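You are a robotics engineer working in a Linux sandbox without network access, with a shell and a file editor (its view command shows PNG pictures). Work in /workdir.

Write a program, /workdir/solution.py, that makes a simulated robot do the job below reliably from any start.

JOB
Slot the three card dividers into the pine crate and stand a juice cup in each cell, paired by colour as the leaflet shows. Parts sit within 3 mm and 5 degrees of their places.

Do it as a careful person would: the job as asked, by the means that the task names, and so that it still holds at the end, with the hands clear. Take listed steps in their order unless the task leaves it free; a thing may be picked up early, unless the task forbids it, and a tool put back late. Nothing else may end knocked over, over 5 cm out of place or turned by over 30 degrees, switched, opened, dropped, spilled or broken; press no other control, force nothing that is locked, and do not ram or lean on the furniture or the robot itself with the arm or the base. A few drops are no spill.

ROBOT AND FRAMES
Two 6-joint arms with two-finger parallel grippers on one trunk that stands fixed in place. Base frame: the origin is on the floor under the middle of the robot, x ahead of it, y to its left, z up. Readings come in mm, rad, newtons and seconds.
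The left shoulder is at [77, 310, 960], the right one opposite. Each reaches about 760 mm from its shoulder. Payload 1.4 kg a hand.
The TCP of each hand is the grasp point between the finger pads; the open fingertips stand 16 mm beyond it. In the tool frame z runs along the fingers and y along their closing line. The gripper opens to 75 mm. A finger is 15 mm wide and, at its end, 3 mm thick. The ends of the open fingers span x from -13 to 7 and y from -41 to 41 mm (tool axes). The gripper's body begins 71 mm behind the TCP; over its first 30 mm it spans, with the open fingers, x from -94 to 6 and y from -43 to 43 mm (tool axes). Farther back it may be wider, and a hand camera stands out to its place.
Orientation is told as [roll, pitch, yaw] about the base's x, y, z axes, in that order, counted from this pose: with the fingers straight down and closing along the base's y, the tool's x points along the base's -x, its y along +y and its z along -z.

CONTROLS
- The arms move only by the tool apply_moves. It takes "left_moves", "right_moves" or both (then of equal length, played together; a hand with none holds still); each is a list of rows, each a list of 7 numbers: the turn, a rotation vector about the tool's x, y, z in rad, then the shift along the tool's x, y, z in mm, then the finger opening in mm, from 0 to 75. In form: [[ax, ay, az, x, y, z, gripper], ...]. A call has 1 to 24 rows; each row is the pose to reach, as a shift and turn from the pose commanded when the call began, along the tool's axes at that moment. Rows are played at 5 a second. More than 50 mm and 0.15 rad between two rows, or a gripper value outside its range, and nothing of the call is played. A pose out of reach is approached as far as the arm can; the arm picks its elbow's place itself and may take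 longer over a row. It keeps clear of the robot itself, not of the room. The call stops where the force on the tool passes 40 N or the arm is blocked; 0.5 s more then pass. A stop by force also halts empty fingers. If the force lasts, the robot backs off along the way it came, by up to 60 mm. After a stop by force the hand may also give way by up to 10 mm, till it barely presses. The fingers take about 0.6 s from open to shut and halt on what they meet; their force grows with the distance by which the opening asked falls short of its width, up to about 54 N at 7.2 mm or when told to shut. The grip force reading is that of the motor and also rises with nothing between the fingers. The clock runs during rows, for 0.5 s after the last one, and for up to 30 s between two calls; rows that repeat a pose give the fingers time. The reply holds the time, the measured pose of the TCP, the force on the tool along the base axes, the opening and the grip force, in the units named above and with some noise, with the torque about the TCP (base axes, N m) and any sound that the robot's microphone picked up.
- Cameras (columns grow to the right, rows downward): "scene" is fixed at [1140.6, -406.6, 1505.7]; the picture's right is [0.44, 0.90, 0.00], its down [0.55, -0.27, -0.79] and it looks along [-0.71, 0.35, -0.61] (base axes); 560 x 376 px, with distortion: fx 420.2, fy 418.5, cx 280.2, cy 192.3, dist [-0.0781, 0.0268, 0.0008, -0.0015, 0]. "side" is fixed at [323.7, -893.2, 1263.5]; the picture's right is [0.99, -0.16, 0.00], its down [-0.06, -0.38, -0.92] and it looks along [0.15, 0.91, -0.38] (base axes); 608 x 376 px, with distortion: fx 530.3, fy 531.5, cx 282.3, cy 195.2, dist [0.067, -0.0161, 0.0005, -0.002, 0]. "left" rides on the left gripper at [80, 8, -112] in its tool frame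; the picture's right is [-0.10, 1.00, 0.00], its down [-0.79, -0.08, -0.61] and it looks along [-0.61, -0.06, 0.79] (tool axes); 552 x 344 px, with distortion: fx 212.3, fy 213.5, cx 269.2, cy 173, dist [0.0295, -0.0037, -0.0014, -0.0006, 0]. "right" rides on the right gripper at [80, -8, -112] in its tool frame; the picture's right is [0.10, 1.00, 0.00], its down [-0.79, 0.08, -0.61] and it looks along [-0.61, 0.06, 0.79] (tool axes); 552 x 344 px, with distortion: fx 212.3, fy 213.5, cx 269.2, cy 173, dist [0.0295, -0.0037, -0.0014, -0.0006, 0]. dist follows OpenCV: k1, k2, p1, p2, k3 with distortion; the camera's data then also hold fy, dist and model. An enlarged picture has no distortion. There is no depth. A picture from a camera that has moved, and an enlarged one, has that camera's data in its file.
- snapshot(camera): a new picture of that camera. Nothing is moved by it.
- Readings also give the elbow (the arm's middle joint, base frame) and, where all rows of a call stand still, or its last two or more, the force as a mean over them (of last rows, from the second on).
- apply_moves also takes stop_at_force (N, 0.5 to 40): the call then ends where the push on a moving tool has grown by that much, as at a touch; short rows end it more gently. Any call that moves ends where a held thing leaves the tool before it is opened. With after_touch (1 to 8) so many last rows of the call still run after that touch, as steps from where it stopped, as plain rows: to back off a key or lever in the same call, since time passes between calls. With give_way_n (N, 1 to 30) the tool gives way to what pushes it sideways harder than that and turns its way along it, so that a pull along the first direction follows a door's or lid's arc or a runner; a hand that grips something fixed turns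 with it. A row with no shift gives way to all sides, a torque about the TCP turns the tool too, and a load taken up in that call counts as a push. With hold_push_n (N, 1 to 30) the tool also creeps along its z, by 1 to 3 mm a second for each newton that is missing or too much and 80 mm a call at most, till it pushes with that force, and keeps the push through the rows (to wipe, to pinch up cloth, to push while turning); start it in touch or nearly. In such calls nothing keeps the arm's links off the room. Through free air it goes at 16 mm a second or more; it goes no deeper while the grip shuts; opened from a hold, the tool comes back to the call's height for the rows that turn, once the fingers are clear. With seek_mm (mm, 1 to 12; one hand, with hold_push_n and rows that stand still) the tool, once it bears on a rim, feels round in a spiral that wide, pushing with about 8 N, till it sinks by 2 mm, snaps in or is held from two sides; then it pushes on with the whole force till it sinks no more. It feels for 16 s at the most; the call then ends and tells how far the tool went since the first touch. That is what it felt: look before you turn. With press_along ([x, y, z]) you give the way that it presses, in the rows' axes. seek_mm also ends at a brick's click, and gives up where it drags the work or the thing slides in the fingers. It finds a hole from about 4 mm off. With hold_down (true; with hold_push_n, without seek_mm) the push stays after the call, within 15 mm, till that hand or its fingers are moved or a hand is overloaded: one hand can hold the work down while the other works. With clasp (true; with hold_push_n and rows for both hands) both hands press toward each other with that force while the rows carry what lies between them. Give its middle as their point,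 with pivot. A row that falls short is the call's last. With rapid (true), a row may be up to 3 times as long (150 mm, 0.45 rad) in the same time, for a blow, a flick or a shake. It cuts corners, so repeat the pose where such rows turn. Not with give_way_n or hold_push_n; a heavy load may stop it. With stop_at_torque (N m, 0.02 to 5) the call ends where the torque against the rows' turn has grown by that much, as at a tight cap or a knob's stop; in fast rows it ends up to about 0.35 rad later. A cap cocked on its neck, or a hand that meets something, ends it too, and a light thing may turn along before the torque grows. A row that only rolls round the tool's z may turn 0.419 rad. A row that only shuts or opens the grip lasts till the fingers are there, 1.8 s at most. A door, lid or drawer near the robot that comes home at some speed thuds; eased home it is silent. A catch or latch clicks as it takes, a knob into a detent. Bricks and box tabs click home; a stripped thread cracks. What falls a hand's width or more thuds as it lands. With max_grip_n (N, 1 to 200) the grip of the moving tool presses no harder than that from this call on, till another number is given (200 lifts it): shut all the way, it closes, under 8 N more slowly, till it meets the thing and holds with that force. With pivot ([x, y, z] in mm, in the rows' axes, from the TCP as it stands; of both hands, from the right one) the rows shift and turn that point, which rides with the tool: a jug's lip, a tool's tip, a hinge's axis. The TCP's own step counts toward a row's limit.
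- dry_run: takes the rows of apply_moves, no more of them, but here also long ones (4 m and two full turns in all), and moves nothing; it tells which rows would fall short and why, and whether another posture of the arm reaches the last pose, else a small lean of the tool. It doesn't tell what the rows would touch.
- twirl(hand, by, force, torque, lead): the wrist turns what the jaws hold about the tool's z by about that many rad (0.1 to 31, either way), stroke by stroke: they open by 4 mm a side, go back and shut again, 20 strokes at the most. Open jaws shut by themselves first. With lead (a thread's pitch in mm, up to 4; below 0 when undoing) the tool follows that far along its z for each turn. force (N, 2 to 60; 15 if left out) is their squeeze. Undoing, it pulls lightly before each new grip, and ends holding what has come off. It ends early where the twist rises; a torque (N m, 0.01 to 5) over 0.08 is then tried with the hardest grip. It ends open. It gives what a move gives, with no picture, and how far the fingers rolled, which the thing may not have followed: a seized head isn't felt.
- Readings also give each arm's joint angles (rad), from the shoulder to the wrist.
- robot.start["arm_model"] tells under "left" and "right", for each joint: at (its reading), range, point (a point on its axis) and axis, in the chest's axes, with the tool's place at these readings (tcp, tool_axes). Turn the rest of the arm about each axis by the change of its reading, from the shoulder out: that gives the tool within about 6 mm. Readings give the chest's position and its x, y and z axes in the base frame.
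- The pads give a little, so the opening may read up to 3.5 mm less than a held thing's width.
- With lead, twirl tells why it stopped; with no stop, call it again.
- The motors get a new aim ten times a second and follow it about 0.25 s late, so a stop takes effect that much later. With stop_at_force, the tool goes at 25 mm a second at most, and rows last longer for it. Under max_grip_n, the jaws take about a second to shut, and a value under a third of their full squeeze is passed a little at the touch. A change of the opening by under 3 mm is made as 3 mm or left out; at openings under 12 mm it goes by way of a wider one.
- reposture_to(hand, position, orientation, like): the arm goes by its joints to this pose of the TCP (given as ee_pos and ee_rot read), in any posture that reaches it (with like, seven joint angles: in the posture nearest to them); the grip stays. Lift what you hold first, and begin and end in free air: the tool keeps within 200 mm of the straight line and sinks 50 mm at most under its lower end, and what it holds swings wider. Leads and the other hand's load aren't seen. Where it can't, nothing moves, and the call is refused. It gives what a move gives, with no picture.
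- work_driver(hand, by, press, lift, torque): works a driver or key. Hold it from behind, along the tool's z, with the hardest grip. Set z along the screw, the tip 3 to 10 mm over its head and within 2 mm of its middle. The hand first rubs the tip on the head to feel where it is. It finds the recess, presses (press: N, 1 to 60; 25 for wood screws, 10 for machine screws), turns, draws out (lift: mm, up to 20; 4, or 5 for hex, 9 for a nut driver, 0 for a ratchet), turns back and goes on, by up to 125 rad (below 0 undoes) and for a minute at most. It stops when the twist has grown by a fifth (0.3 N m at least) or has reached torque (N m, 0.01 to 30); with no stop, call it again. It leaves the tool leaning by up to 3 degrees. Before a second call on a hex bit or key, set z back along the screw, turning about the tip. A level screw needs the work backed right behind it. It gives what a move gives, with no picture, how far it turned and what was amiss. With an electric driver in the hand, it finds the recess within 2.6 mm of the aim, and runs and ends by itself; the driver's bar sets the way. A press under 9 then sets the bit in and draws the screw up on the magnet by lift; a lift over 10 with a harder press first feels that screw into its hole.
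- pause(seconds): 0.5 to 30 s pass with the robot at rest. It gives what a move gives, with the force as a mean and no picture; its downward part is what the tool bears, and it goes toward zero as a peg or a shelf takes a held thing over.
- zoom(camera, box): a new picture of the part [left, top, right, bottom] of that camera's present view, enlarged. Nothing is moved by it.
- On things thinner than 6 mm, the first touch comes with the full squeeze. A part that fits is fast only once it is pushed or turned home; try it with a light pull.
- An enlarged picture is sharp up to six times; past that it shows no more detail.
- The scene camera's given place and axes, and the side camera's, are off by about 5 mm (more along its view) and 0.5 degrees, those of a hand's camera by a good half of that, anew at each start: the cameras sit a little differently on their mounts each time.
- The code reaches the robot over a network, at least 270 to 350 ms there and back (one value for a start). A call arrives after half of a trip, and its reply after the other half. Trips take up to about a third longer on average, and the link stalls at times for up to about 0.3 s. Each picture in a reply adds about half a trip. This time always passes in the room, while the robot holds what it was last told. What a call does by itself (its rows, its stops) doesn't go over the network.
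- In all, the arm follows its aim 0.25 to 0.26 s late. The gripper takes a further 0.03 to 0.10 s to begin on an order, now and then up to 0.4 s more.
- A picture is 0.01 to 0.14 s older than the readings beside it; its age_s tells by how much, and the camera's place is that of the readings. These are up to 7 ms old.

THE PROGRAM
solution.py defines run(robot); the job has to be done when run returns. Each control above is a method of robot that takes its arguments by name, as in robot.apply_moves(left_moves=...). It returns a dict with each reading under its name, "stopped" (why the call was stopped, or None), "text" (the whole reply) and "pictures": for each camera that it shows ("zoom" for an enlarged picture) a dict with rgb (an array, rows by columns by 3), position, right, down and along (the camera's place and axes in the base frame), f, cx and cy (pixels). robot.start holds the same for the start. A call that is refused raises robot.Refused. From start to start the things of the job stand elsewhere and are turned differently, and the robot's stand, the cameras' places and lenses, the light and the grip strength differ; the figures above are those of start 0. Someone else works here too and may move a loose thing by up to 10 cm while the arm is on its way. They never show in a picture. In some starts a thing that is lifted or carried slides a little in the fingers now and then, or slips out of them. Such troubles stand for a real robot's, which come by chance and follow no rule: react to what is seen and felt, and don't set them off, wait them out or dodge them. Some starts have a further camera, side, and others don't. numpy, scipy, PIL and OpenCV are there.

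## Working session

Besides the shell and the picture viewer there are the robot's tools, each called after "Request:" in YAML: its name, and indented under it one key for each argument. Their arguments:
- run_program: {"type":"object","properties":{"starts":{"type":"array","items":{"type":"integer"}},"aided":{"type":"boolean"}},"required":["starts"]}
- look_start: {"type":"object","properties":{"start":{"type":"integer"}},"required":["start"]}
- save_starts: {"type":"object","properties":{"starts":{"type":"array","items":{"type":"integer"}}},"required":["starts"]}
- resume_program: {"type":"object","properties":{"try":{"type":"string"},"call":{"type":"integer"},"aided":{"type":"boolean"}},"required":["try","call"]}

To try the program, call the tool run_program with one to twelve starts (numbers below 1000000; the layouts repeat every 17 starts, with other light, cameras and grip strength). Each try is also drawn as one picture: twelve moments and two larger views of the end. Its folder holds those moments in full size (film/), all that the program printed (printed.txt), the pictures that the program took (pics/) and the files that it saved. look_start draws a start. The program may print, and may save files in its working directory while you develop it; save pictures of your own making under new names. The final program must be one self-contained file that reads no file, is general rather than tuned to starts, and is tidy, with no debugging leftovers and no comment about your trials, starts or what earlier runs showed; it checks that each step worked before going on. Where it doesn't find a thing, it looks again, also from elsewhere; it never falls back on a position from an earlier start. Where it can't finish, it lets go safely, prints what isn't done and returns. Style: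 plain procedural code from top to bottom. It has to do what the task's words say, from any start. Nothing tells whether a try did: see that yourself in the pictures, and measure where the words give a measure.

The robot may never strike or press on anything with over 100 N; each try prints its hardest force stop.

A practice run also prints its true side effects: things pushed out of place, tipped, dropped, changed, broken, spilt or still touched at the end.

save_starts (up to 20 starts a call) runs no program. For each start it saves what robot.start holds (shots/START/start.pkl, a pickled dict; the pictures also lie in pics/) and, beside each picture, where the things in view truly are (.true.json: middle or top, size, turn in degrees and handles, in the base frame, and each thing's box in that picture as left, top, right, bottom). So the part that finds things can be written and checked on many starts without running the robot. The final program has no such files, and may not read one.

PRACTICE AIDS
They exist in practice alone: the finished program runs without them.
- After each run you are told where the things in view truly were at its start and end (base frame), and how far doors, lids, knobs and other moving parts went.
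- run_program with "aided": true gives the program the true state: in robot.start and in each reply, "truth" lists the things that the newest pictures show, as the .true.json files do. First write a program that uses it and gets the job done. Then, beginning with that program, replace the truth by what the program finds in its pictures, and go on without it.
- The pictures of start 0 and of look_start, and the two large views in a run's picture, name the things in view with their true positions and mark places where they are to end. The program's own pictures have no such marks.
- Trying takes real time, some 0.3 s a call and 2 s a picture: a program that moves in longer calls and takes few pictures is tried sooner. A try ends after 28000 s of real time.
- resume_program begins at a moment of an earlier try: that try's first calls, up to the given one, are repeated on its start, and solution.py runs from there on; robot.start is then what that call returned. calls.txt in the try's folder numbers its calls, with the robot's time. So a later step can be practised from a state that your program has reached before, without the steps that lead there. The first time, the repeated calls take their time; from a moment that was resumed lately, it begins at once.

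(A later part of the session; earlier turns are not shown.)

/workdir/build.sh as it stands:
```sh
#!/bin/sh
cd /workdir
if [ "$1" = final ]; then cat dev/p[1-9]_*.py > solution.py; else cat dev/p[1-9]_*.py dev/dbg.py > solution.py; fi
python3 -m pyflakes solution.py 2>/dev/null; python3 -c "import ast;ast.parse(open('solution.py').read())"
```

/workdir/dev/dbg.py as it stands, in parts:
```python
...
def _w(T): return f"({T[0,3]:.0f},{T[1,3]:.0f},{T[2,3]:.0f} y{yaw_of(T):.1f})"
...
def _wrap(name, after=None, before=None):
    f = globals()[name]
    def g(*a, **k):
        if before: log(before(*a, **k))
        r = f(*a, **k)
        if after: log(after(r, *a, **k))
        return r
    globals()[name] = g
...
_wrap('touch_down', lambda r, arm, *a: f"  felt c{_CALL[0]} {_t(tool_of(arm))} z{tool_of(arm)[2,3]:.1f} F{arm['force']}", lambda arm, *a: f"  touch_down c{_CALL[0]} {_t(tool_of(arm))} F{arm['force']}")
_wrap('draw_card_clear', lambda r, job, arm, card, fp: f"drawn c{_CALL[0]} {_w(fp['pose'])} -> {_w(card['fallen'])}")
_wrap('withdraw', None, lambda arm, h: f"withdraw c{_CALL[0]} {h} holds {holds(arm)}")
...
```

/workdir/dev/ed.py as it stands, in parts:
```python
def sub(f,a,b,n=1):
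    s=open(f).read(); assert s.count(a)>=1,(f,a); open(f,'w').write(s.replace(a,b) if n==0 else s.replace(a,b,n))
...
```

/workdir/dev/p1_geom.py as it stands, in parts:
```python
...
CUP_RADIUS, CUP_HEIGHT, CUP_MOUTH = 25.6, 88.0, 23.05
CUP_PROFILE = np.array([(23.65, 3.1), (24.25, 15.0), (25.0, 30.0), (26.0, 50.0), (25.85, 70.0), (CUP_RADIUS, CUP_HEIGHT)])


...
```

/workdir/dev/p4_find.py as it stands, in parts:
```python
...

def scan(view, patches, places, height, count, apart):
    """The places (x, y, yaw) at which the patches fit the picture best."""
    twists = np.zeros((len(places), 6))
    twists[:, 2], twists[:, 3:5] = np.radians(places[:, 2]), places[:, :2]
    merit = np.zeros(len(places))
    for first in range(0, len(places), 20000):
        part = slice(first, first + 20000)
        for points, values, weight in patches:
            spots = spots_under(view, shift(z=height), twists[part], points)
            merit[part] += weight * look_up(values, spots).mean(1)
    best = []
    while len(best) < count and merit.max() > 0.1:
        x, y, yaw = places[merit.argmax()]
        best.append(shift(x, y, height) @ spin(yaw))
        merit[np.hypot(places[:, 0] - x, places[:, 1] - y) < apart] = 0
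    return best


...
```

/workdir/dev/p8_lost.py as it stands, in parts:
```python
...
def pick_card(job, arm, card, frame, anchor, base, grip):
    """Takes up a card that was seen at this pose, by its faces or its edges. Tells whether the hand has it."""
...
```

```bash
cd /workdir && cat dev/p7_set.py
```

```text
# ---------------------------------------------------------------- setting a held part into the crate

FACE_HOLD = dict(force=PINCH_FORCE, least=1.0, most=6.0)
EDGE_HOLD = dict(force=8.0, least=54.0, most=66.0)
CUP_HOLD = dict(force=10.0, least=43.0, most=56.0)


def take_hold(arm, body, frame, hold):
    """Shuts the fingers on a part that stands at this pose, and tells whether they have it."""
    set_jaws(arm, 0.0, max_grip_n=hold["force"])
    tool, arm["had"] = tool_of(arm), frame
    arm["load"] = dict(hold, body=body, grip=inverse(tool) @ frame, source=tool, gauged=False, gone=False)
    return holds(arm)


def watch(job, helper, place):
    """Takes the free hand to where its camera sees this place in the crate, clear of the other hand."""
    helper["jaws"] = 75.0
    above = np.r_[(job["crate"]["pose"] @ place)[:2, 3], TABLE_Z + 240]
    goals = [tool_pose(above - spin(heading)[:3, 0] * 235, heading, 27.0)
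             for heading in -helper["side"] * np.arange(65, 101, 5)]
    goal = max(goals, key=lambda tool: min(reach_left(helper, tool), 15))
    if np.linalg.norm(twist_between(tool_of(helper), goal) * (200, 200, 200, 1, 1, 1)) > 20:
        go(helper, goal, 960.0)


def contents(job, skip=None):
    return [(CUP, place) for cell, place in job["cups_in"].items() if cell != skip]


def two_views(job, arm, body, place, skip=None):
    """Both hands' views of the crate and of a part at this place (crate frame), set in one frame."""
    crate, helper = job["crate"], other_arm(job, arm)
    own = sight(arm, crate, contents(job, skip) + [(body, place)], np.r_[CRATE["dots"], carry(place, body["dots"])])
    if own is None:
        return None
    frame, hand = crate["pose"], shape([], hand_solids(arm["opening"]))
    tool = inverse(frame) @ tool_of(arm)
    if arm["load"]:
        place = tool @ arm["load"]["grip"]
    other = sight(helper, crate, contents(job, skip) + [(body, place), (hand, tool)],
                  np.r_[CRATE["dots"], carry(place, body["dots"])])
    if other is None:
        return [own]
    other["pose"] = frame @ inverse(crate["pose"]) @ other["pose"]
    other["own"] += [planes @ inverse(tool_of(arm)) @ other["pose"] for planes in hand["solids"]]
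    crate["pose"] = frame
    return [other, own]


def hindrances(job, skip=None):
    frame = job["crate"]["pose"]
    return [(job["crate"]["body"], frame)] + [(body, frame @ place) for body, place in contents(job, skip)]


def held_place(job, arm):
    return inverse(expectation(arm, job["crate"])[0]) @ tool_of(arm) @ arm["load"]["grip"]


def fit_part(views, body, expected, near, far, others):
    """The part near where it is expected, unless it clearly fits better farther off."""
    rough = locate(views[:1], body, expected, far, others)
    fits = [locate(views, body, frame, spread, others) for frame, spread in
            ((expected, near), (expected, far), (rough["pose"], 2 * rough["spread"] + doubt(0.3, 0.5)))]
    twists = np.array([twist_between(expected, fit["pose"]) for fit in fits])
    handicaps = 0.002 * (twists @ np.linalg.inv(far) * twists).sum(1) + (0, 0.02, 0.02)
    return fits[int(np.argmax([fit["match"] for fit in fits] - handicaps))]


def gauge(job, arm):
    """Finds the held part in the hand, and gives its pose in the crate's frame, or None."""
    load = arm["load"]
    views = holds(arm) and two_views(job, arm, load["body"], held_place(job, arm))
    if not views:
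        return None
    held, pivot = tool_of(arm) @ load["grip"], inverse(load["grip"])
    askew = 2.0 if load["body"] is CUP else 0.8
    near, far = doubt((askew, 3, askew), 4.0, pivot), doubt((askew, 8, askew), (7, 4, 7), pivot)
    if load["gauged"]:
        near, far = doubt((0.4, 1, 0.4), 1.0, pivot), doubt((0.6, 8, 0.6), (7, 1.2, 7), pivot)
    fit = fit_part(views, load["body"], held, near, far, hindrances(job))
    if fit["match"] < FAIR_MATCH:
        return None
    load["grip"], load["gauged"] = inverse(tool_of(arm)) @ fit["pose"], True
    return held_place(job, arm)


def miss_of(body, place, goal):
    """The largest miss of any of the part's edges: sideways, and in height."""
    if place is None:
        return np.inf, np.inf
    miss = carry(place, body["dots"]) - carry(goal, body["dots"])
    return np.linalg.norm(miss[:, :2], axis=1).max(), np.abs(miss[:, 2]).max()


def tool_for(job, arm, place):
    return expectation(arm, job["crate"])[0] @ place @ inverse(arm["load"]["grip"])


def align(job, arm, goal, tolerance, limit):
    """Looks and corrects till the held part hangs at the goal (crate frame). Gives up if it misses
    by more than the limit, since something may then be in the way."""
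    for _ in range(6):
        place = gauge(job, arm)
        if place is None:
            return False
        aside, in_height = miss_of(arm["load"]["body"], place, goal)
        if aside < tolerance and in_height < tolerance + 1.2:
            return True
        if max(aside, in_height) > limit or not home_in(arm, tool_for(job, arm, goal), max(0.8, tolerance / 4)):
            return False
        tolerance *= 1.12
    return False


def line_up(job, arm, goal, tolerance, limit):
    return home_in(arm, tool_for(job, arm, goal), 0.65 * tolerance) and align(job, arm, goal, tolerance, limit)


def hover(job, arm, seat, height):
    """Carries the held part over its seat, with the other hand looking on."""
    watch(job, other_arm(job, arm), seat)
    goal = shift(z=height) @ seat
    tool = tool_for(job, arm, goal)
    return go(arm, tool, max(tool[2, 3], 900.0)) and align(job, arm, goal, 12.0, 70.0)


def foot_height(arm, tool):
    return carry(tool @ arm["load"]["grip"], arm["load"]["body"]["dots"])[:, 2].min() - TABLE_Z


def withdraw(arm, height):
    """Lifts the held part straight up till its foot is this high over the table."""
    if holds(arm):
        rise(arm, max(height - foot_height(arm, tool_of(arm)), 5.0), 8.0)


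def regain_crate(job, arm, height):
    """The laden hand rises and waits aside while the free one finds the crate and brings it back if need be."""
    withdraw(arm, height)
    if not holds(arm):
        return
    helper, tool = other_arm(job, arm), tool_of(arm)
    look_out(helper)
    move(arm, within_reach(arm, pose((350.0, 210.0 * arm["side"], max(tool[2, 3], 950.0)), tool[:3, :3])))
    find(job["crate"], (helper,))
    bring_crate(job, (helper,))
    job["crate"]["seen"].pop(arm["name"], None)


def standing_place(job, views, body, place, skip=None):
    """Where a part that was let go stands in the crate, or None. The grooves keep a card in its plane."""
    frame, near, far = job["crate"]["pose"], doubt(0.6, (2, 2, 0.6)), doubt(4, 6)
    if body is not CUP:
        near, far = doubt(0.3, (1, 0.4, 0.6)), doubt((0.3, 4, 0.3), (2, 0.4, 6))
    fit = fit_part(views, body, frame @ place, near, far, hindrances(job, skip))
    return inverse(frame) @ fit["pose"] if fit["match"] > FAIR_MATCH else None


def inspect(job, arm, body, place):
    for _ in range(2):
        views = two_views(job, arm, body, place)
        found = views and standing_place(job, views, body, place)
        if found is not None:
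            return found
        rise(arm, 25.0)
    return None


def take_again(job, arm, body, place, grip, opening, hold):
    """Takes hold of a part that stands in the crate."""
    crate = job["crate"]
    if close_in(arm, crate, place @ grip, opening, contents(job) + [(body, place)]) \
            and take_hold(arm, body, crate["pose"] @ place, hold):
        return True
    back_off(arm, opening)
    return False


# ---------------------------------------------------------------- the dividers

CARD_PLACES = [shift(z=FLOOR), shift(PITCH / 2, 0, FLOOR) @ spin(90), shift(-PITCH / 2, 0, FLOOR) @ spin(90)]
CARD_NAMES = ["long divider", "first short divider", "second short divider"]


def face_grip(body, x=None, tilt=15.0):
    """The fingers on a card's faces, at its top edge; on a short card, clear of where it crosses the long one."""
    return tool_pose(((0 if body is LONG_CARD else -36) if x is None else x, 0, CARD_HEIGHT - 6), 0, tilt)


def card_seat(arm, index):
    """The card's place, the way round in which this hand holds it."""
    return CARD_PLACES[index] @ spin(180 if index == 0 and arm["side"] < 0 else 0)


def plan_card_grip(job, card, frame):
    """The better of the two ways round to take a card, if its board stands at this pose."""
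    dots, options = dots_around(job, job["rack"]), []
    for flip in (0, 180):
        grip = card["slot"] @ spin(flip) @ face_grip(card["body"])
        tools = [frame @ grip, shift(z=45) @ frame @ grip]
        options.append((ease_of(job["left"], tools, PINCH_OPENING, dots) - 0.01 * flip, grip))
    return max(options, key=lambda option: option[0])


def slide_rack(job, goal):
    """Draws the dividers' board by one of its nearest holders."""
    arm, rack = job["left"], job["rack"]
    dots, options = dots_around(job, rack), []
    for flip in (0, 180):
        for x in (-HOLDER_X, HOLDER_X):
            for tilt in (5, 15):
                grip = RACK_PLACES[2] @ shift(x) @ spin(flip) @ tool_pose((-3, 0, HOLDER_TOP), 0, tilt)
                tools = [stop @ grip for stop in (rack["pose"], shift(z=60) @ rack["pose"], goal)]
                options.append((ease_of(arm, tools, PINCH_OPENING + 8, dots) + 0.1 * tilt, grip))
    if not slide(arm, rack, max(options, key=lambda option: option[0])[1], [goal]):
        find(rack, (arm,))


def draw_rack_near(job, ease_at):
    """Slides the dividers' board toward the left shoulder, as far as ease_at, a mark for its pose, asks for."""
    rack, options = job["rack"], []
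    for length in range(20, 190, 15):
        for bearing in bearing_of(job["left"], rack["pose"]) + np.array([0, -20, 20]):
            goal = pose(spin(bearing)[:3, 0] * -length) @ rack["pose"]
            options.append((min(ease_at(goal), floor_room(job, rack, [goal])[-1] - 20, 7) - 0.02 * length, goal))
    rack.setdefault("home", rack["pose"])
    slide_rack(job, max(options, key=lambda option: option[0])[1])


def return_rack(job):
    rack = job["rack"]
    for _ in range(3):
        if "home" not in rack or apart(rack["pose"], rack["home"]) < 25:
            return
        away = rack["pose"][:3, 3] - rack["home"][:3, 3]
        slide_rack(job, pose(away * 10 / np.linalg.norm(away)) @ rack["home"])


def take_card(job, card):
    """Draws a card out of its slot in the board with the left hand."""
    arm, rack, body = job["left"], job["rack"], card["body"]
    for _ in range(5):
        for _ in range(3):
            if plan_card_grip(job, card, rack["pose"])[0] <= 0:
                draw_rack_near(job, lambda frame: plan_card_grip(job, card, frame)[0])
        grip = plan_card_grip(job, card, rack["pose"])[1]
        if close_in(arm, rack, grip, PINCH_OPENING):
            card["slot"] = None
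            rack["body"] = rack_shape(job["cards"])
            if take_hold(arm, body, rack["pose"] @ grip @ inverse(face_grip(body)), FACE_HOLD):
                rise(arm, 32.0, 8.0)
            return arm
        back_off(arm, PINCH_OPENING)
        find(rack, (arm,))
    raise RuntimeError("a divider could not be taken from its board")


def lower_card(job, arm, index):
    """Lowers the held card from over the crate. Tells whether it is so deep in its grooves that it can be let go."""
    body, seat = CARDS[index], card_seat(arm, index)
    if index > 0 and not (line_up(job, arm, shift(z=CARD_HEIGHT + 5) @ seat, 2.0, 15.0)
                          and sink(arm, tool_for(job, arm, shift(z=51) @ seat))):
        return False
    if not line_up(job, arm, shift(z=50) @ seat, 1.4, 8.0 if index else 15.0):
        return False
    if index == 0:
        in_grooves = shift(z=32) @ seat
        sink(arm, tool_for(job, arm, in_grooves), 4.0)
        aside, in_height = miss_of(body, gauge(job, arm), in_grooves)
        if aside > 3.5 or in_height > 8:
            return False
    sink(arm, tool_for(job, arm, shift(z=1) @ seat), 4.0)
    aside, in_height = miss_of(body, gauge(job, arm), seat)
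    return aside < 5 and in_height < 28


def insert_card(job, arm, index):
    """Slots the held card in, lets go, and takes it up again if it isn't home. Fails if it is lost."""
    body, seat = CARDS[index], card_seat(arm, index)
    for _ in range(6):
        if not holds(arm):
            return False
        if not hover(job, arm, seat, 88.0 if index else 72.0):
            regain_crate(job, arm, 105.0)
            continue
        if lower_card(job, arm, index):
            place = held_place(job, arm)
            back_off(arm, 24.0, 45.0)
            place = inspect(job, arm, body, place if place[2, 3] > FLOOR + 28 else seat)
            if max(miss_of(body, place, seat)) < 2.6:
                return True
            if place is None or not take_again(job, arm, body, place, face_grip(body), 24.0, FACE_HOLD):
                return False
        withdraw(arm, 85.0)
    raise RuntimeError("the %s would not go into its grooves" % CARD_NAMES[index])


# ---------------------------------------------------------------- the cups

CUP_OPENING, CELL_OPENING, CELL_HEADING = 70.0, 63.0, 135.0
CELLS = [(colour, row) for row in (1, -1) for colour in COLOURS]


def cell_place(cell):
    """Seen from the label's side, the leaflet has teal on the left, yellow in the middle, orange on the right."""
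    return shift((COLOURS.index(cell[0]) - 1) * PITCH, cell[1] * PITCH / 2, FLOOR) @ spin(CELL_HEADING)


def cup_grip(tilt):
    """The fingers' ends on the cup's top part, clear of the dividers when it stands in its cell."""
    return tool_pose((0, 0, CUP_HEIGHT - 13), 0, tilt) @ shift(1, 0, -8)


def cell_tilts(job, cell):
    """The tilts of the hand with which it reaches this cell."""
    seat = job["crate"]["pose"] @ cell_place(cell)
    reach = {tilt: min(reach_left(job["right"], shift(z=z) @ seat @ cup_grip(tilt)) for z in (0, 105))
             for tilt in range(15, 56, 5)}
    return [tilt for tilt in reach if reach[tilt] >= min(20, max(reach.values()))]


def plan_cup_grip(job, cup, cell):
    """Gives the mark, the heading and the tilt with which to take the cup and set it into the cell."""
    arm, dots, options = job["right"], dots_around(job, cup), []
    spot, bearing = pose(cup["pose"][:3, 3]), bearing_of(arm, cup["pose"])
    for tilt in cell_tilts(job, cell):
        for swing in range(-75, 76, 15):
            tool = spot @ spin(bearing + swing) @ cup_grip(tilt)
            ease = ease_of(arm, [tool, shift(z=60) @ tool], CUP_OPENING, dots)
            options.append((min(ease, 9) - 0.06 * abs(tilt - 20) - 0.03 * abs(swing), bearing + swing, tilt))
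    return max(options)


def take_cup(job):
    """Takes the nearest cup and tells its cell; the far row is filled first."""
    arm = job["right"]
    for attempt in range(8):
        if not job["cups"]:
            find_cups(job, attempt % 5)
            continue
        cup = min(job["cups"], key=lambda cup: np.linalg.norm(cup["pose"][:2, 3] - arm["base"][:2]))
        cell = next(cell for cell in CELLS if cell[0] == cup["colour"] and cell not in job["cups_in"])
        _, heading, tilt = plan_cup_grip(job, cup, cell)
        cup["pose"], cup["seen"] = pose(cup["pose"][:3, 3]) @ spin(heading), {}
        job["cups"] = [other for other in job["cups"] if other is not cup]
        riders = [(CUP, inverse(cup["pose"]) @ other["pose"]) for other in job["cups"]]
        if close_in(arm, cup, cup_grip(tilt), CUP_OPENING, riders) and take_hold(arm, CUP, cup["pose"], CUP_HOLD) \
                and rise(arm, 60.0, 12.0) and holds(arm):
            return cell
        back_off(arm, CUP_OPENING)
        find_cups(job)
    raise RuntimeError("no further cup could be taken")


def release_cup(job, cell):
    """Centres the held cup on the floor of its cell, lets go, and notes where it stands.
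    The aim allows for how the cups before it moved as they were let go."""
    arm, seat = job["right"], cell_place(cell)
    if not line_up(job, arm, shift(*np.clip(-np.mean(job["recoils"], axis=0), -1.2, 1.2), 1.5) @ seat, 1.2, 12.0):
        return False
    held = held_place(job, arm)
    back_off(arm, CELL_OPENING, 45.0)
    place = inspect(job, arm, CUP, seat)
    job["cups_in"][cell] = held if place is None else place
    if place is not None and apart(place, held) < 3.5:
        job["recoils"].append((place - held)[:2, 3])
    return True


def stand_cup(job, cell):
    """Sets the held cup into its cell. If it slips out, it is looked for there and on the table."""
    arm, seat = job["right"], cell_place(cell)
    for _ in range(6):
        if not holds(arm):
            break
        if not hover(job, arm, seat, 100.0):
            regain_crate(job, arm, 115.0)
        elif home_in(arm, tool_for(job, arm, shift(z=72) @ seat), 1.5) \
                and sink(arm, tool_for(job, arm, shift(z=3) @ seat), 8.0) and release_cup(job, cell):
            return
        else:
            withdraw(arm, 106.0)
    if holds(arm):
        raise RuntimeError("a %s cup would not go into its cell" % cell[0])
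    back_off(arm, CELL_OPENING, 30.0)
    place = inspect(job, arm, CUP, seat) if apart(arm["had"], job["crate"]["pose"] @ seat) < 40 else None
    if place is not None and lean_of(place) < 8:
        job["cups_in"][cell] = place
    else:
        find_cups(job)


def cup_miss(job, cell):
    return apart(job["cups_in"][cell], cell_place(cell))


def adjust_cup(job, cell):
    """Takes a cup that stands off the middle of its cell again, and centres it."""
    arm = job["right"]
    watch(job, job["left"], cell_place(cell))
    place = job["cups_in"].pop(cell)
    upright = pose(place[:3, 3]) @ spin(CELL_HEADING)
    if not take_again(job, arm, CUP, upright, cup_grip(cell_tilts(job, cell)[0]), CELL_OPENING + 4, CUP_HOLD):
        job["cups_in"][cell] = place
    elif not (rise(arm, 3.0) and release_cup(job, cell)):
        withdraw(arm, 106.0)
        stand_cup(job, cell)


def check_cups(job):
    """Looks at all the cups in the crate from both sides, and gives the cells that are in doubt."""
    arm, middle = job["right"], shift(z=FLOOR)
    for hand in (job["left"], arm):
        watch(job, hand, middle)
    views = two_views(job, arm, shape([], []), middle)
    if views is None:
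        find(job["crate"], (arm, job["left"]))
        bring_crate(job, (job["left"], arm))
        return None
    found = {cell: standing_place(job, views, CUP, place, cell) for cell, place in job["cups_in"].items()}
    job["cups_in"].update({cell: place for cell, place in found.items() if place is not None})
    return [cell for cell in found if found[cell] is None or cup_miss(job, cell) > 2.2]


def stand_cups(job):
    rounds = 0
    for _ in range(len(CELLS) + 10):
        if len(job["cups_in"]) < len(CELLS):
            cell = take_cup(job)
            stand_cup(job, cell)
            for _ in range(2):
                if cell in job["cups_in"] and cup_miss(job, cell) > 1.9:
                    adjust_cup(job, cell)
            continue
        doubtful, rounds = check_cups(job), rounds + 1
        if doubtful == []:
            return
        if rounds > 3:
            break
        for cell in doubtful or ():
            adjust_cup(job, cell)
    raise RuntimeError("not all cups were seen to stand in the middle of their cells")
```

```bash
cd /workdir && cat dev/p8_lost.py dev/p9_run.py; cat dev/x_lose.py
```

```text
# ---------------------------------------------------------------- a divider that has slipped out

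FROM_TIPS = shift(3, 0, -16)
UPRIGHT = 48.0


def blanked(view, things):
    """The view without the edges of these known things."""
    known = np.zeros(view["free"].shape, np.uint8)
    for body, frame in things:
        for spot in np.rint(pixels_of(view, carry(frame, outline(view, body, frame, (), 3.0)[0]))).astype(int):
            cv2.circle(known, tuple(map(int, spot)), 2, 1, -1)
    return {key: view[key] for key in view if key != "edges"} | dict(free=view["free"] & (known == 0))


def resting_poses(body, guesses):
    """Rotations and middles of a card, for rows of x, y, height of its lowest corner, yaw, slope and lean."""
    turns = Rotation.from_euler("ZYX", guesses[:, 3:], degrees=True).as_matrix()
    below = np.abs(turns[:, 2]) @ (body["half"], 1.5, CARD_HEIGHT / 2)
    return turns, guesses[:, :3] + UP * below[:, None]


def broadside(view, normals, middles):
    """The weight of a view of a card. Seen edge on, all its sides lie on one line."""
    rays = middles - view["pose"][:3, 3]
    return 0.45 + 0.55 * ramp(np.abs((rays * normals).sum(-1)) / np.linalg.norm(rays, axis=-1), 0.1, 0.3)


def outline_merit(views, body, guesses, blur):
    """How well the card's four sides lie on edges of the pictures."""
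    turns, middles = resting_poses(body, guesses)
    ends = np.array([(1, 0, 1), (-1, 0, 1), (-1, 0, -1), (1, 0, -1)]) * (body["half"], 0, CARD_HEIGHT / 2)
    ends = ends @ turns.transpose(0, 2, 1) + middles[:, None]
    side = np.repeat(np.arange(4), (10, 5, 10, 5))
    share = np.concatenate([(np.arange(n) + 0.5) / n for n in (10, 5, 10, 5)]).astype(np.float32)
    merit = 0
    for view in views:
        spots = pixels_of(view, ends).astype(np.float32)
        along = np.roll(spots, -1, axis=1) - spots
        layer = np.rint(np.arctan2(-along[..., 0], along[..., 1]) / np.pi * DIRECTIONS).astype(int) % DIRECTIONS
        edges = look_up(edge_maps(view, blur), spots[:, side] + along[:, side] * share[:, None], layer[:, side])
        merit += edges.mean(1) * broadside(view, turns[:, :, 1], middles)
    return merit / len(views)


def spot_card(views, body, near, reach, things, levels):
    """The best fit of a card that fell from this pose onto one of these levels, among things that are known."""
    views, count = [blanked(view, things) for view in views], 40000
    pool = np.zeros((0, 7))
    for _ in range(15):
        guesses = np.c_[RANDOM.normal(near[:2, 3], reach, (count, 2)),
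                        TABLE_Z + RANDOM.choice(levels, count),
                        RANDOM.normal(yaw_of(near), reach / 4, count),
                        RANDOM.uniform(-28, 28, count) * (RANDOM.random(count) < 0.5),
                        RANDOM.uniform(-90, 90, count)]
        pool = np.r_[pool, np.c_[guesses, outline_merit(views, body, guesses, 3.0)]]
        pool = pool[np.argsort(-pool[:, 6])[:1500]]
    for keep, step, blur in ((1500, 1.0, 3.0), (700, 0.7, 3.0), (400, 0.5, 1.6), (250, 0.35, 1.6), (150, 0.2, 1.6)):
        guesses = pool[np.argsort(-pool[:, 6])[:keep], :6]
        for _ in range(2):
            brood = guesses[:, None] + RANDOM.normal(0, step * np.array([3, 3, 3, 2, 2, 5]), (keep, 20, 6))
            brood[:, 0] = guesses
            merit = outline_merit(views, body, brood.reshape(-1, 6), blur).reshape(keep, 20)
            guesses = brood[np.arange(keep), merit.argmax(1)]
        pool = np.c_[guesses, merit.max(1)]
    frames = []
    for rotation, middle in zip(*resting_poses(body, pool[np.argsort(-pool[:, 6]), :6])):
        frame = pose(middle, rotation)
        if len(frames) < 4 and all(max(miss_of(body, frame, other)) > 8 for other in frames):
            frames.append(frame)
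    fits = [locate(views, body, frame @ pose(rotation=turn((flip, 0, 0))) @ shift(z=-CARD_HEIGHT / 2),
                   doubt(1.5, 2, shift(z=CARD_HEIGHT / 2)), things) for frame in frames for flip in (0, np.pi)]
    for fit in fits:
        frame = fit["pose"]
        weight = np.mean([broadside(view, frame[:3, 1], carry(frame, (0, 0, CARD_HEIGHT / 2))) for view in views])
        fit["merit"] = fit["match"] * np.sqrt(weight) + 0.015 * frame[2, 2]
    return max(fits, key=lambda fit: fit["merit"])


def search_card(job, arm, card):
    """Looks from three sides at where the card fell. The crate or the board, whichever is nearer,
    sets the views in one frame. Gives that thing and the card's pose, or None for it."""
    anchor, other = sorted((job["crate"], job["rack"]), key=lambda thing: apart(thing["pose"], card["fallen"]))
    spot, views, arm["jaws"] = levelled(card["fallen"]), [], 75.0
    around = carry(spot, corners(np.linspace(-160, 160, 7), np.linspace(-160, 160, 7), (0,)))
    look_out(other_arm(job, arm))
    for heading in bearing_of(arm, spot) + np.array([-45, 45, 0]):
        go(arm, within_reach(arm, tool_pose(spot[:3, 3] + spin(heading)[:3, :3] @ (-50, 0, 230), heading, 5)), 960.0)
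        view = sight(arm, anchor, (), np.r_[carry(inverse(anchor["pose"]), around), anchor["body"]["dots"]])
        if view:
            views.append(dict(view, pose=inverse(anchor["pose"]) @ view["pose"]))
    if len(views) < 2:
        find(anchor, (arm,))
        return anchor, None
    views = [dict(view, pose=anchor["pose"] @ view["pose"]) for view in views]
    things, best = [(thing["body"], thing["pose"]) for thing in (anchor, other)], None
    for reach in (30.0, 45.0, 75.0):
        fit = spot_card(views, card["body"], card["fallen"], reach, things, anchor["levels"])
        best = fit if best is None or fit["merit"] > best["merit"] else best
    return anchor, best["pose"] if best["merit"] > FAIR_MATCH else None


def plan_face_grip(job, arm, index, frame, dots):
    """The best way to take a card at this pose by its faces, and to slot it in from that hold.
    Gives the mark, the card's pose turned the way of the hand, and the grip."""
    body, seat, options = CARDS[index], job["crate"]["pose"] @ card_seat(arm, index), []
    for x, fault in ((-36, 0), (36, 1)) if index else ((0, 0), (-18, 1), (18, 1), (-58, 2), (58, 2)):
        for tilt in (5, 15, 28):
            grip = face_grip(body, x, tilt)
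            at_seat = min(reach_left(arm, shift(z=z) @ seat @ grip) for z in (0, 90)) / 2
            for base in (frame, frame @ spin(180)):
                ease = ease_of(arm, [base @ grip, base @ shift(z=45) @ grip], PINCH_OPENING, dots)
                options.append((min(ease, at_seat, 10) - 0.7 * fault - 0.08 * abs(tilt - 15), base, grip))
    return max(options, key=lambda option: option[0])


def plan_edge_grip(job, arm, index, frame, dots):
    """The best way to come down on both long edges of a lying card, beside its slots and so that the other hand
    will have room. The hand leans if one finger is to rest on the board. Gives the mark, a frame whose z is the way
    of approach and whose origin is at the height of the card's lower edge, and the grip just above that edge."""
    across = frame[:3, 2]
    foot, top = (BOARD_TOP * covers(job["rack"], frame @ shift(z=z)) for z in (-2, CARD_HEIGHT + 2))
    slope = np.degrees(np.arcsin(across[2]))
    askew = np.clip(slope - np.degrees((top - foot) / 68), -21, 21)
    axes = spin(np.degrees(np.arctan2(across[1], across[0])) - 90) @ roll(slope - askew)
    middle, sense = frame @ shift(z=CARD_HEIGHT / 2), np.sign(frame[:3, 0] @ axes[:3, 0])
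    options = []
    for fault, ahead in enumerate((22, 32, 15, -32, 48, -48) if index else (8, -8, 55, -55, 72, -72, 88, -88)):
        for heading, way in ((0, sense), (180, -sense)):
            base = pose(carry(middle, (way * ahead, 0, 0))) @ axes @ shift(z=-31 * abs(np.sin(np.radians(askew))))
            for tilt in (0, 12):
                grip = tool_pose((0, 0, 7), heading, tilt) @ FROM_TIPS
                tools = [base @ shift(z=z) @ grip for z in (-7, 30, 60)]
                ease = min(ease_of(arm, tools, 75.0, dots), room_round(tools[0], 50.0, dots), 9)
                options.append((ease - 0.5 * fault - 0.15 * tilt, base, grip))
    return max(options, key=lambda option: option[0])


def loose_thing(base, *placed):
    """Shapes at these poses, as one thing to close in on along the z axis of the base."""
    return dict(loose=True, pose=base, seen={}, body=joined(*[(body, inverse(base) @ at) for body, at in placed]))


def between_postures(arm):
    """A pose in free air from which the wrist can turn either way."""
    heading = -22.0 * arm["side"]
    return tool_pose(arm["base"] + spin(heading)[:3, :3] @ (350, 0, 15), heading, 40)


def meeting_mark(giver, taker, frame):
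    """A mark for showing the held card at this pose: both hands reach it, and it stands about upright."""
    shown = frame @ inverse(giver["load"]["grip"])
    askew = wrapped(yaw_of(frame) - bearing_of(taker, frame))
    base, grip = frame @ spin(180 * (abs(askew) > 90)), face_grip(giver["load"]["body"], 45)
    reach = [reach_left(giver, shown @ shift(z=z)) for z in (0, -45)] \
        + [reach_left(taker, base @ shift(z=z) @ grip) for z in (0, 60)]
    return min(*reach, 35) - 0.6 * lean_of(frame) - 0.06 * abs(wrapped(2 * askew))


def plan_meeting(job, giver, index):
    """Gives the pose at which to show the card, the same turned the way of the other hand, and that hand's grip."""
    taker, to_tool = other_arm(job, giver), inverse(giver["load"]["grip"])
    frames = [shift(x, -65 * giver["side"], 885) @ spin(yaw) @ roll(lean)
              for x in (340, 380) for yaw in range(0, 360, 10) for lean in range(-36, 37, 6)]
    frame = max(frames, key=lambda frame: meeting_mark(giver, taker, frame))
    dots = dotted([(a, b) for hull in gripper_hulls(CARD_HEIGHT) for a in hull for b in hull], 10.0)
    return frame, *plan_face_grip(job, taker, index, frame, carry(frame @ to_tool, dots))[1:]


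def hand_over(job, giver, index):
    """The hand that has the card by its edges shows it upright to the other, which takes it by its faces.
    Gives the hand that had the card last."""
    taker, body = other_arm(job, giver), CARDS[index]
    frame, base, grip = plan_meeting(job, giver, index)
    shown = frame @ inverse(giver["load"]["grip"])
    side = np.sign(carry(inverse(base) @ shown, (0, 0, -100))[1])
    look_out(taker)
    if not (go(giver, between_postures(giver), 930.0) and move(giver, shown, stride=24.0)):
        return giver
    for attempt in range(4):
        card = loose_thing(base, (body, frame), (shape([], hand_solids(CARD_HEIGHT)), shown))
        taker["jaws"] = 75.0
        go(taker, within_reach(taker, base @ tool_pose((-45, -side * 65, 115 + 10 * attempt), side * 35, 15)))
        if sight(taker, card) and close_in(taker, card, shift(y=3 * side) @ grip, PINCH_OPENING) \
                and take_hold(taker, body, card["pose"], FACE_HOLD):
            giver["load"] = None
            set_jaws(giver, 75.0)
            move(giver, tool_of(giver) @ shift(z=-45), between_postures(giver), stride=18.0)
            return taker
        back_off(taker, PINCH_OPENING, 50.0)
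        if not (set_jaws(giver, 0.0) and holds(giver)):
            look_out(taker)
            return giver
    raise RuntimeError("a divider could not be passed to the other hand")


def pinch_reach(arm, spot):
    return max(min(reach_left(arm, spot @ tool_pose((0, 0, z), heading)) for z in (16, 80)) for heading in (0, 180))


def far_side_ease(job, frame):
    """A mark for the reach to the table behind the board, if that stands at this pose."""
    return pinch_reach(job["left"], frame @ shift(y=BOARD_Y + 80)) / 2


def plan_drag(job, arm, body, middle):
    """The shift that takes a card on the table clear of the other things and well within reach."""
    footprint, options = dict(pose=levelled(middle), half=(body["half"], CARD_HEIGHT / 2)), []
    for length in (20, 35, 50, 70, 90):
        for bearing in range(0, 360, 20):
            step = pose(spin(bearing)[:3, 0] * length)
            goal = step @ footprint["pose"]
            room = floor_room(job, footprint, [goal])
            mark = min(pinch_reach(arm, goal) - 25, room[-1] - 18, goal[0, 3] - 270, min(room) - min(room[0], 8) + 6, 6)
            options.append((mark - 0.02 * length, step))
    return max(options, key=lambda option: option[0])[1]


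def drag_card(job, arm, card, frame):
    """Draws a card over the table with the fingertips, to where the hand can pinch it."""
    middle, dots = frame @ shift(z=CARD_HEIGHT / 2), dots_around(job, None)
    step, thing = plan_drag(job, arm, card["body"], middle), loose_thing(pose(middle[:3, 3]), (card["body"], frame))
    grip = max((tool_pose((0, 0, 10), bearing_of(arm, middle), tilt) @ FROM_TIPS for tilt in (0, 15, 30, 40)),
               key=lambda grip: ease_of(arm, [thing["pose"] @ grip, step @ thing["pose"] @ grip], 30.0, dots))
    arm["jaws"] = 30.0
    if go(arm, thing["pose"] @ shift(z=50) @ grip) and sight(arm, thing) \
            and home_in(arm, thing["pose"] @ grip, 3.0) and touch_down(arm, 10):
        play(arm, eased(arm["read"], step @ arm["read"], 5.0), 2, hold_push_n=LIGHT_PUSH)
        card["fallen"] = step @ middle
    rise(arm, 60.0)


def pick_card(job, arm, card, frame, anchor, base, grip):
    """Takes up a card that was seen at this pose, by its faces or its edges. Tells whether the hand has it."""
    by_faces = lean_of(frame) < UPRIGHT
    opening = PINCH_OPENING if by_faces else 75.0
    thing = loose_thing(base, (card["body"], frame),
                        (anchor["body"] if by_faces else screen(anchor["body"]), anchor["pose"]))
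    if close_in(arm, thing, grip, opening, (), 34.0 if by_faces else 55.0) and (by_faces or touch_down(arm, 7)):
        held = thing["pose"] if by_faces else thing["pose"] @ inverse(base) @ frame
        card["fallen"] = held @ shift(z=CARD_HEIGHT / 2)
        if take_hold(arm, card["body"], held, FACE_HOLD if by_faces else EDGE_HOLD):
            withdraw(arm, 100.0)
            return True
    back_off(arm, opening, 90.0)
    return False


def recover_card(job, card, index):
    """Picks up a fallen card, and gives the hand that had it last. If there is no good way to take it, it makes
    room and gives None; each time, a poorer way will do."""
    arm, rack = job["left" if card["fallen"][1, 3] > -60 else "right"], job["rack"]
    anchor, frame = search_card(job, arm, card)
    if frame is None:
        return None
    plan = plan_face_grip if lean_of(frame) < UPRIGHT else plan_edge_grip
    ease, base, grip = plan(job, arm, index, frame, dots_around(job, None))
    middle, missed = frame @ shift(z=CARD_HEIGHT / 2), card["missed"]
    low = middle[2, 3] < TABLE_Z + 18 and not covers(anchor, middle)
    card["wanted"], card["missed"] = card["wanted"] - 1.2, False
    if ease > card["wanted"] and not (low and missed):
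        if pick_card(job, arm, card, frame, anchor, base, grip):
            return hand_over(job, arm, index) if holds(arm) and plan is plan_edge_grip else arm
        card["missed"] = True
    elif anchor is rack and reach_left(arm, base @ shift(z=60) @ grip) < 30 and far_side_ease(job, rack["pose"]) < -10:
        draw_rack_near(job, lambda frame: far_side_ease(job, frame))
    elif low:
        drag_card(job, arm, card, frame)
    return None


def fit_card(job, index):
    """Gets a card of the right kind into its place. One that can't be picked up now lets its twin go first."""
    for _ in range(12):
        card = next(card for card in job["cards"] if card["body"] is CARDS[index])
        others = [other for other in job["cards"] if other is not card]
        arm = take_card(job, card) if card["slot"] is not None else recover_card(job, card, index)
        if arm is None:
            job["cards"] = others + [card]
        elif insert_card(job, arm, index):
            job["cards"] = others
            job["cards_in"].append((CARDS[index], CARD_PLACES[index]))
            job["crate"]["body"] = joined((CRATE, np.eye(4)), *job["cards_in"])
            return
        else:
            card["fallen"], arm["load"] = arm["had"], None
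            rise(arm, 40.0)
            if 180 - lean_of(tool_of(arm)) > 45:
                move(arm, between_postures(arm))
    raise RuntimeError("the %s fell and could not be picked up" % CARD_NAMES[index])


# ---------------------------------------------------------------- the job

def do_job(job):
    left, right = job["left"], job["right"]
    look_out(left)
    look_out(right)
    find(job["crate"], (left, right))
    find(job["rack"], (left,))
    find_cups(job)
    bring_crate(job, (left, right))
    look_out(right)
    if left["name"] not in job["crate"]["seen"]:
        find(job["crate"], (left,))
    for index in range(len(CARDS)):
        fit_card(job, index)
    look_out(right)
    return_rack(job)
    look_out(left)
    find_cups(job)
    stand_cups(job)


def let_go(arm):
    """Sets down what the hand still holds where it took it, and takes the hand clear."""
    if holds(arm):
        source = arm["load"]["source"]
        go(arm, shift(z=30) @ source, 940.0)
        sink(arm, shift(z=-foot_height(arm, source)) @ source)
    back_off(arm, min(arm["opening"] + 14, 75.0))
    look_out(arm)


def run(robot):
    job = make_job(robot)
    try:
        do_job(job)
    except (RuntimeError, robot.Refused) as trouble:
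        for arm in sorted((job["left"], job["right"]), key=holds):
            let_go(arm)
        missing = CARD_NAMES[len(job["cards_in"]):] \
            + ["%s cup" % cell[0] for cell in CELLS if cell not in job["cups_in"]]
        print("Not done: %s. Not in the crate: %s." % (trouble, ", ".join(missing) or "nothing"))

import zlib
_take_card = take_card; _RNG = [None]; _KINDS = []
def take_card(job, card):
    arm = _take_card(job, card); rng = _RNG[0]
    if not holds(arm) or not _KINDS: return arm
    kind = _KINDS.pop(0); k = len(job['cards_in'])
    if kind == 'none': return arm
    if kind in ('board', 'boardflat'):
        rise(arm, rng.uniform(10, 70) if kind == 'board' else rng.uniform(30, 70))
    else:
        tool = tool_for(job, arm, shift(z=90) @ CARD_PLACES[k])
        if kind == 'table':
            tool = pose((rng.uniform(260, 330), rng.uniform(230, 300), 900), tool_of(arm)[:3, :3])
        go(arm, tool, 900)
    if kind in ('table', 'boardflat'):
        move(arm, tool_of(arm) @ roll(rng.choice([-1, 1]) * rng.uniform(6, 20)))
    at = tool_of(arm) @ arm["load"]["grip"]
    arm["jaws"] = 8.0; play(arm, [arm["read"]], 5); arm["jaws"] = 0.0; play(arm, [arm["read"]], 5)
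    log('DROP', k, kind, _w(at), 'holds', holds(arm), arm['opening'])
    return arm
def stand_cups(job):
    watch(job, job['left'], shift(z=FLOOR)); take_view(job['left'])
_do_job = do_job
def do_job(job):
    seed = zlib.crc32(str(job['left']["robot"].start["left_ee_pos"]).encode()) + SEED
    rng = _RNG[0] = np.random.default_rng(seed)
    _KINDS.extend(['boardflat'] + [str(k) for k in rng.permutation(['none', 'boardflat'])]); log('KINDS', _KINDS)
    _do_job(job)
SEED = 2
```

```bash
cd /workdir && python3 - <<'E'
s=open('dev/dbg.py').read()
old=[l for l in s.split('\n') if l.startswith("_wrap('draw_card_clear'")][0]
new="""_wrap('drag_card', lambda r, job, arm, card, frame: f"drawn c{_CALL[0]} {_w(frame)} -> {_w(card['fallen'])}")"""
open('dev/dbg.py','w').write(s.replace(old,new))
E
./build.sh final && python3 lint.py solution.py; awk 'length>120{print FILENAME": "FNR": "length}' dev/p*.py
```

```text
unused top: ['run']
shift shadows {'y'}
on_table shadows {'y'}
corners shadows {'y'}
rectangle shadows {'y'}
crate_shape shadows {'y'}
card_shape shadows {'y'}
board_shape shadows {'y'}
look_up shadows {'row'}
edge_maps shadows {'y'}
locate shadows {'colour'}
cup_patches shadows {'colour'}
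scan shadows {'y', 'apart'}
spot_cups shadows {'colour'}
lookouts shadows {'y'}
cups_wanted shadows {'colour'}
note_cups shadows {'colour'}
plan_crate_route shadows {'y'}
plan_crate_grip shadows {'y'}
pick_card unused {'job'}
long lines: [155] lines 1885
dev/p1_geom.py: 155: 122
```

```bash
cd /workdir/dev && python3 - <<'E'
from ed import *
sub('p1_geom.py','''CUP_PROFILE = np.array([(23.65, 3.1), (24.25, 15.0), (25.0, 30.0), (26.0, 50.0), (25.85, 70.0), (CUP_RADIUS, CUP_HEIGHT)])''','''CUP_PROFILE = np.array([(23.65, 3.1), (24.25, 15.0), (25.0, 30.0), (26.0, 50.0), (25.85, 70.0),
                        (CUP_RADIUS, CUP_HEIGHT)])''')
sub('p4_find.py','def scan(view, patches, places, height, count, apart):','def scan(view, patches, places, height, count, spacing):')
sub('p4_find.py','places[:, 1] - y) < apart] = 0','places[:, 1] - y) < spacing] = 0')
sub('p8_lost.py','def pick_card(job, arm, card,','def pick_card(arm, card,')
sub('p8_lost.py','if pick_card(job, arm, card,','if pick_card(arm, card,')
E
cd .. && ./build.sh final && python3 lint.py solution.py | tail -3 && ./build.sh
```

```text
plan_crate_route shadows {'y'}
plan_crate_grip shadows {'y'}
long lines: [] lines 1886
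```

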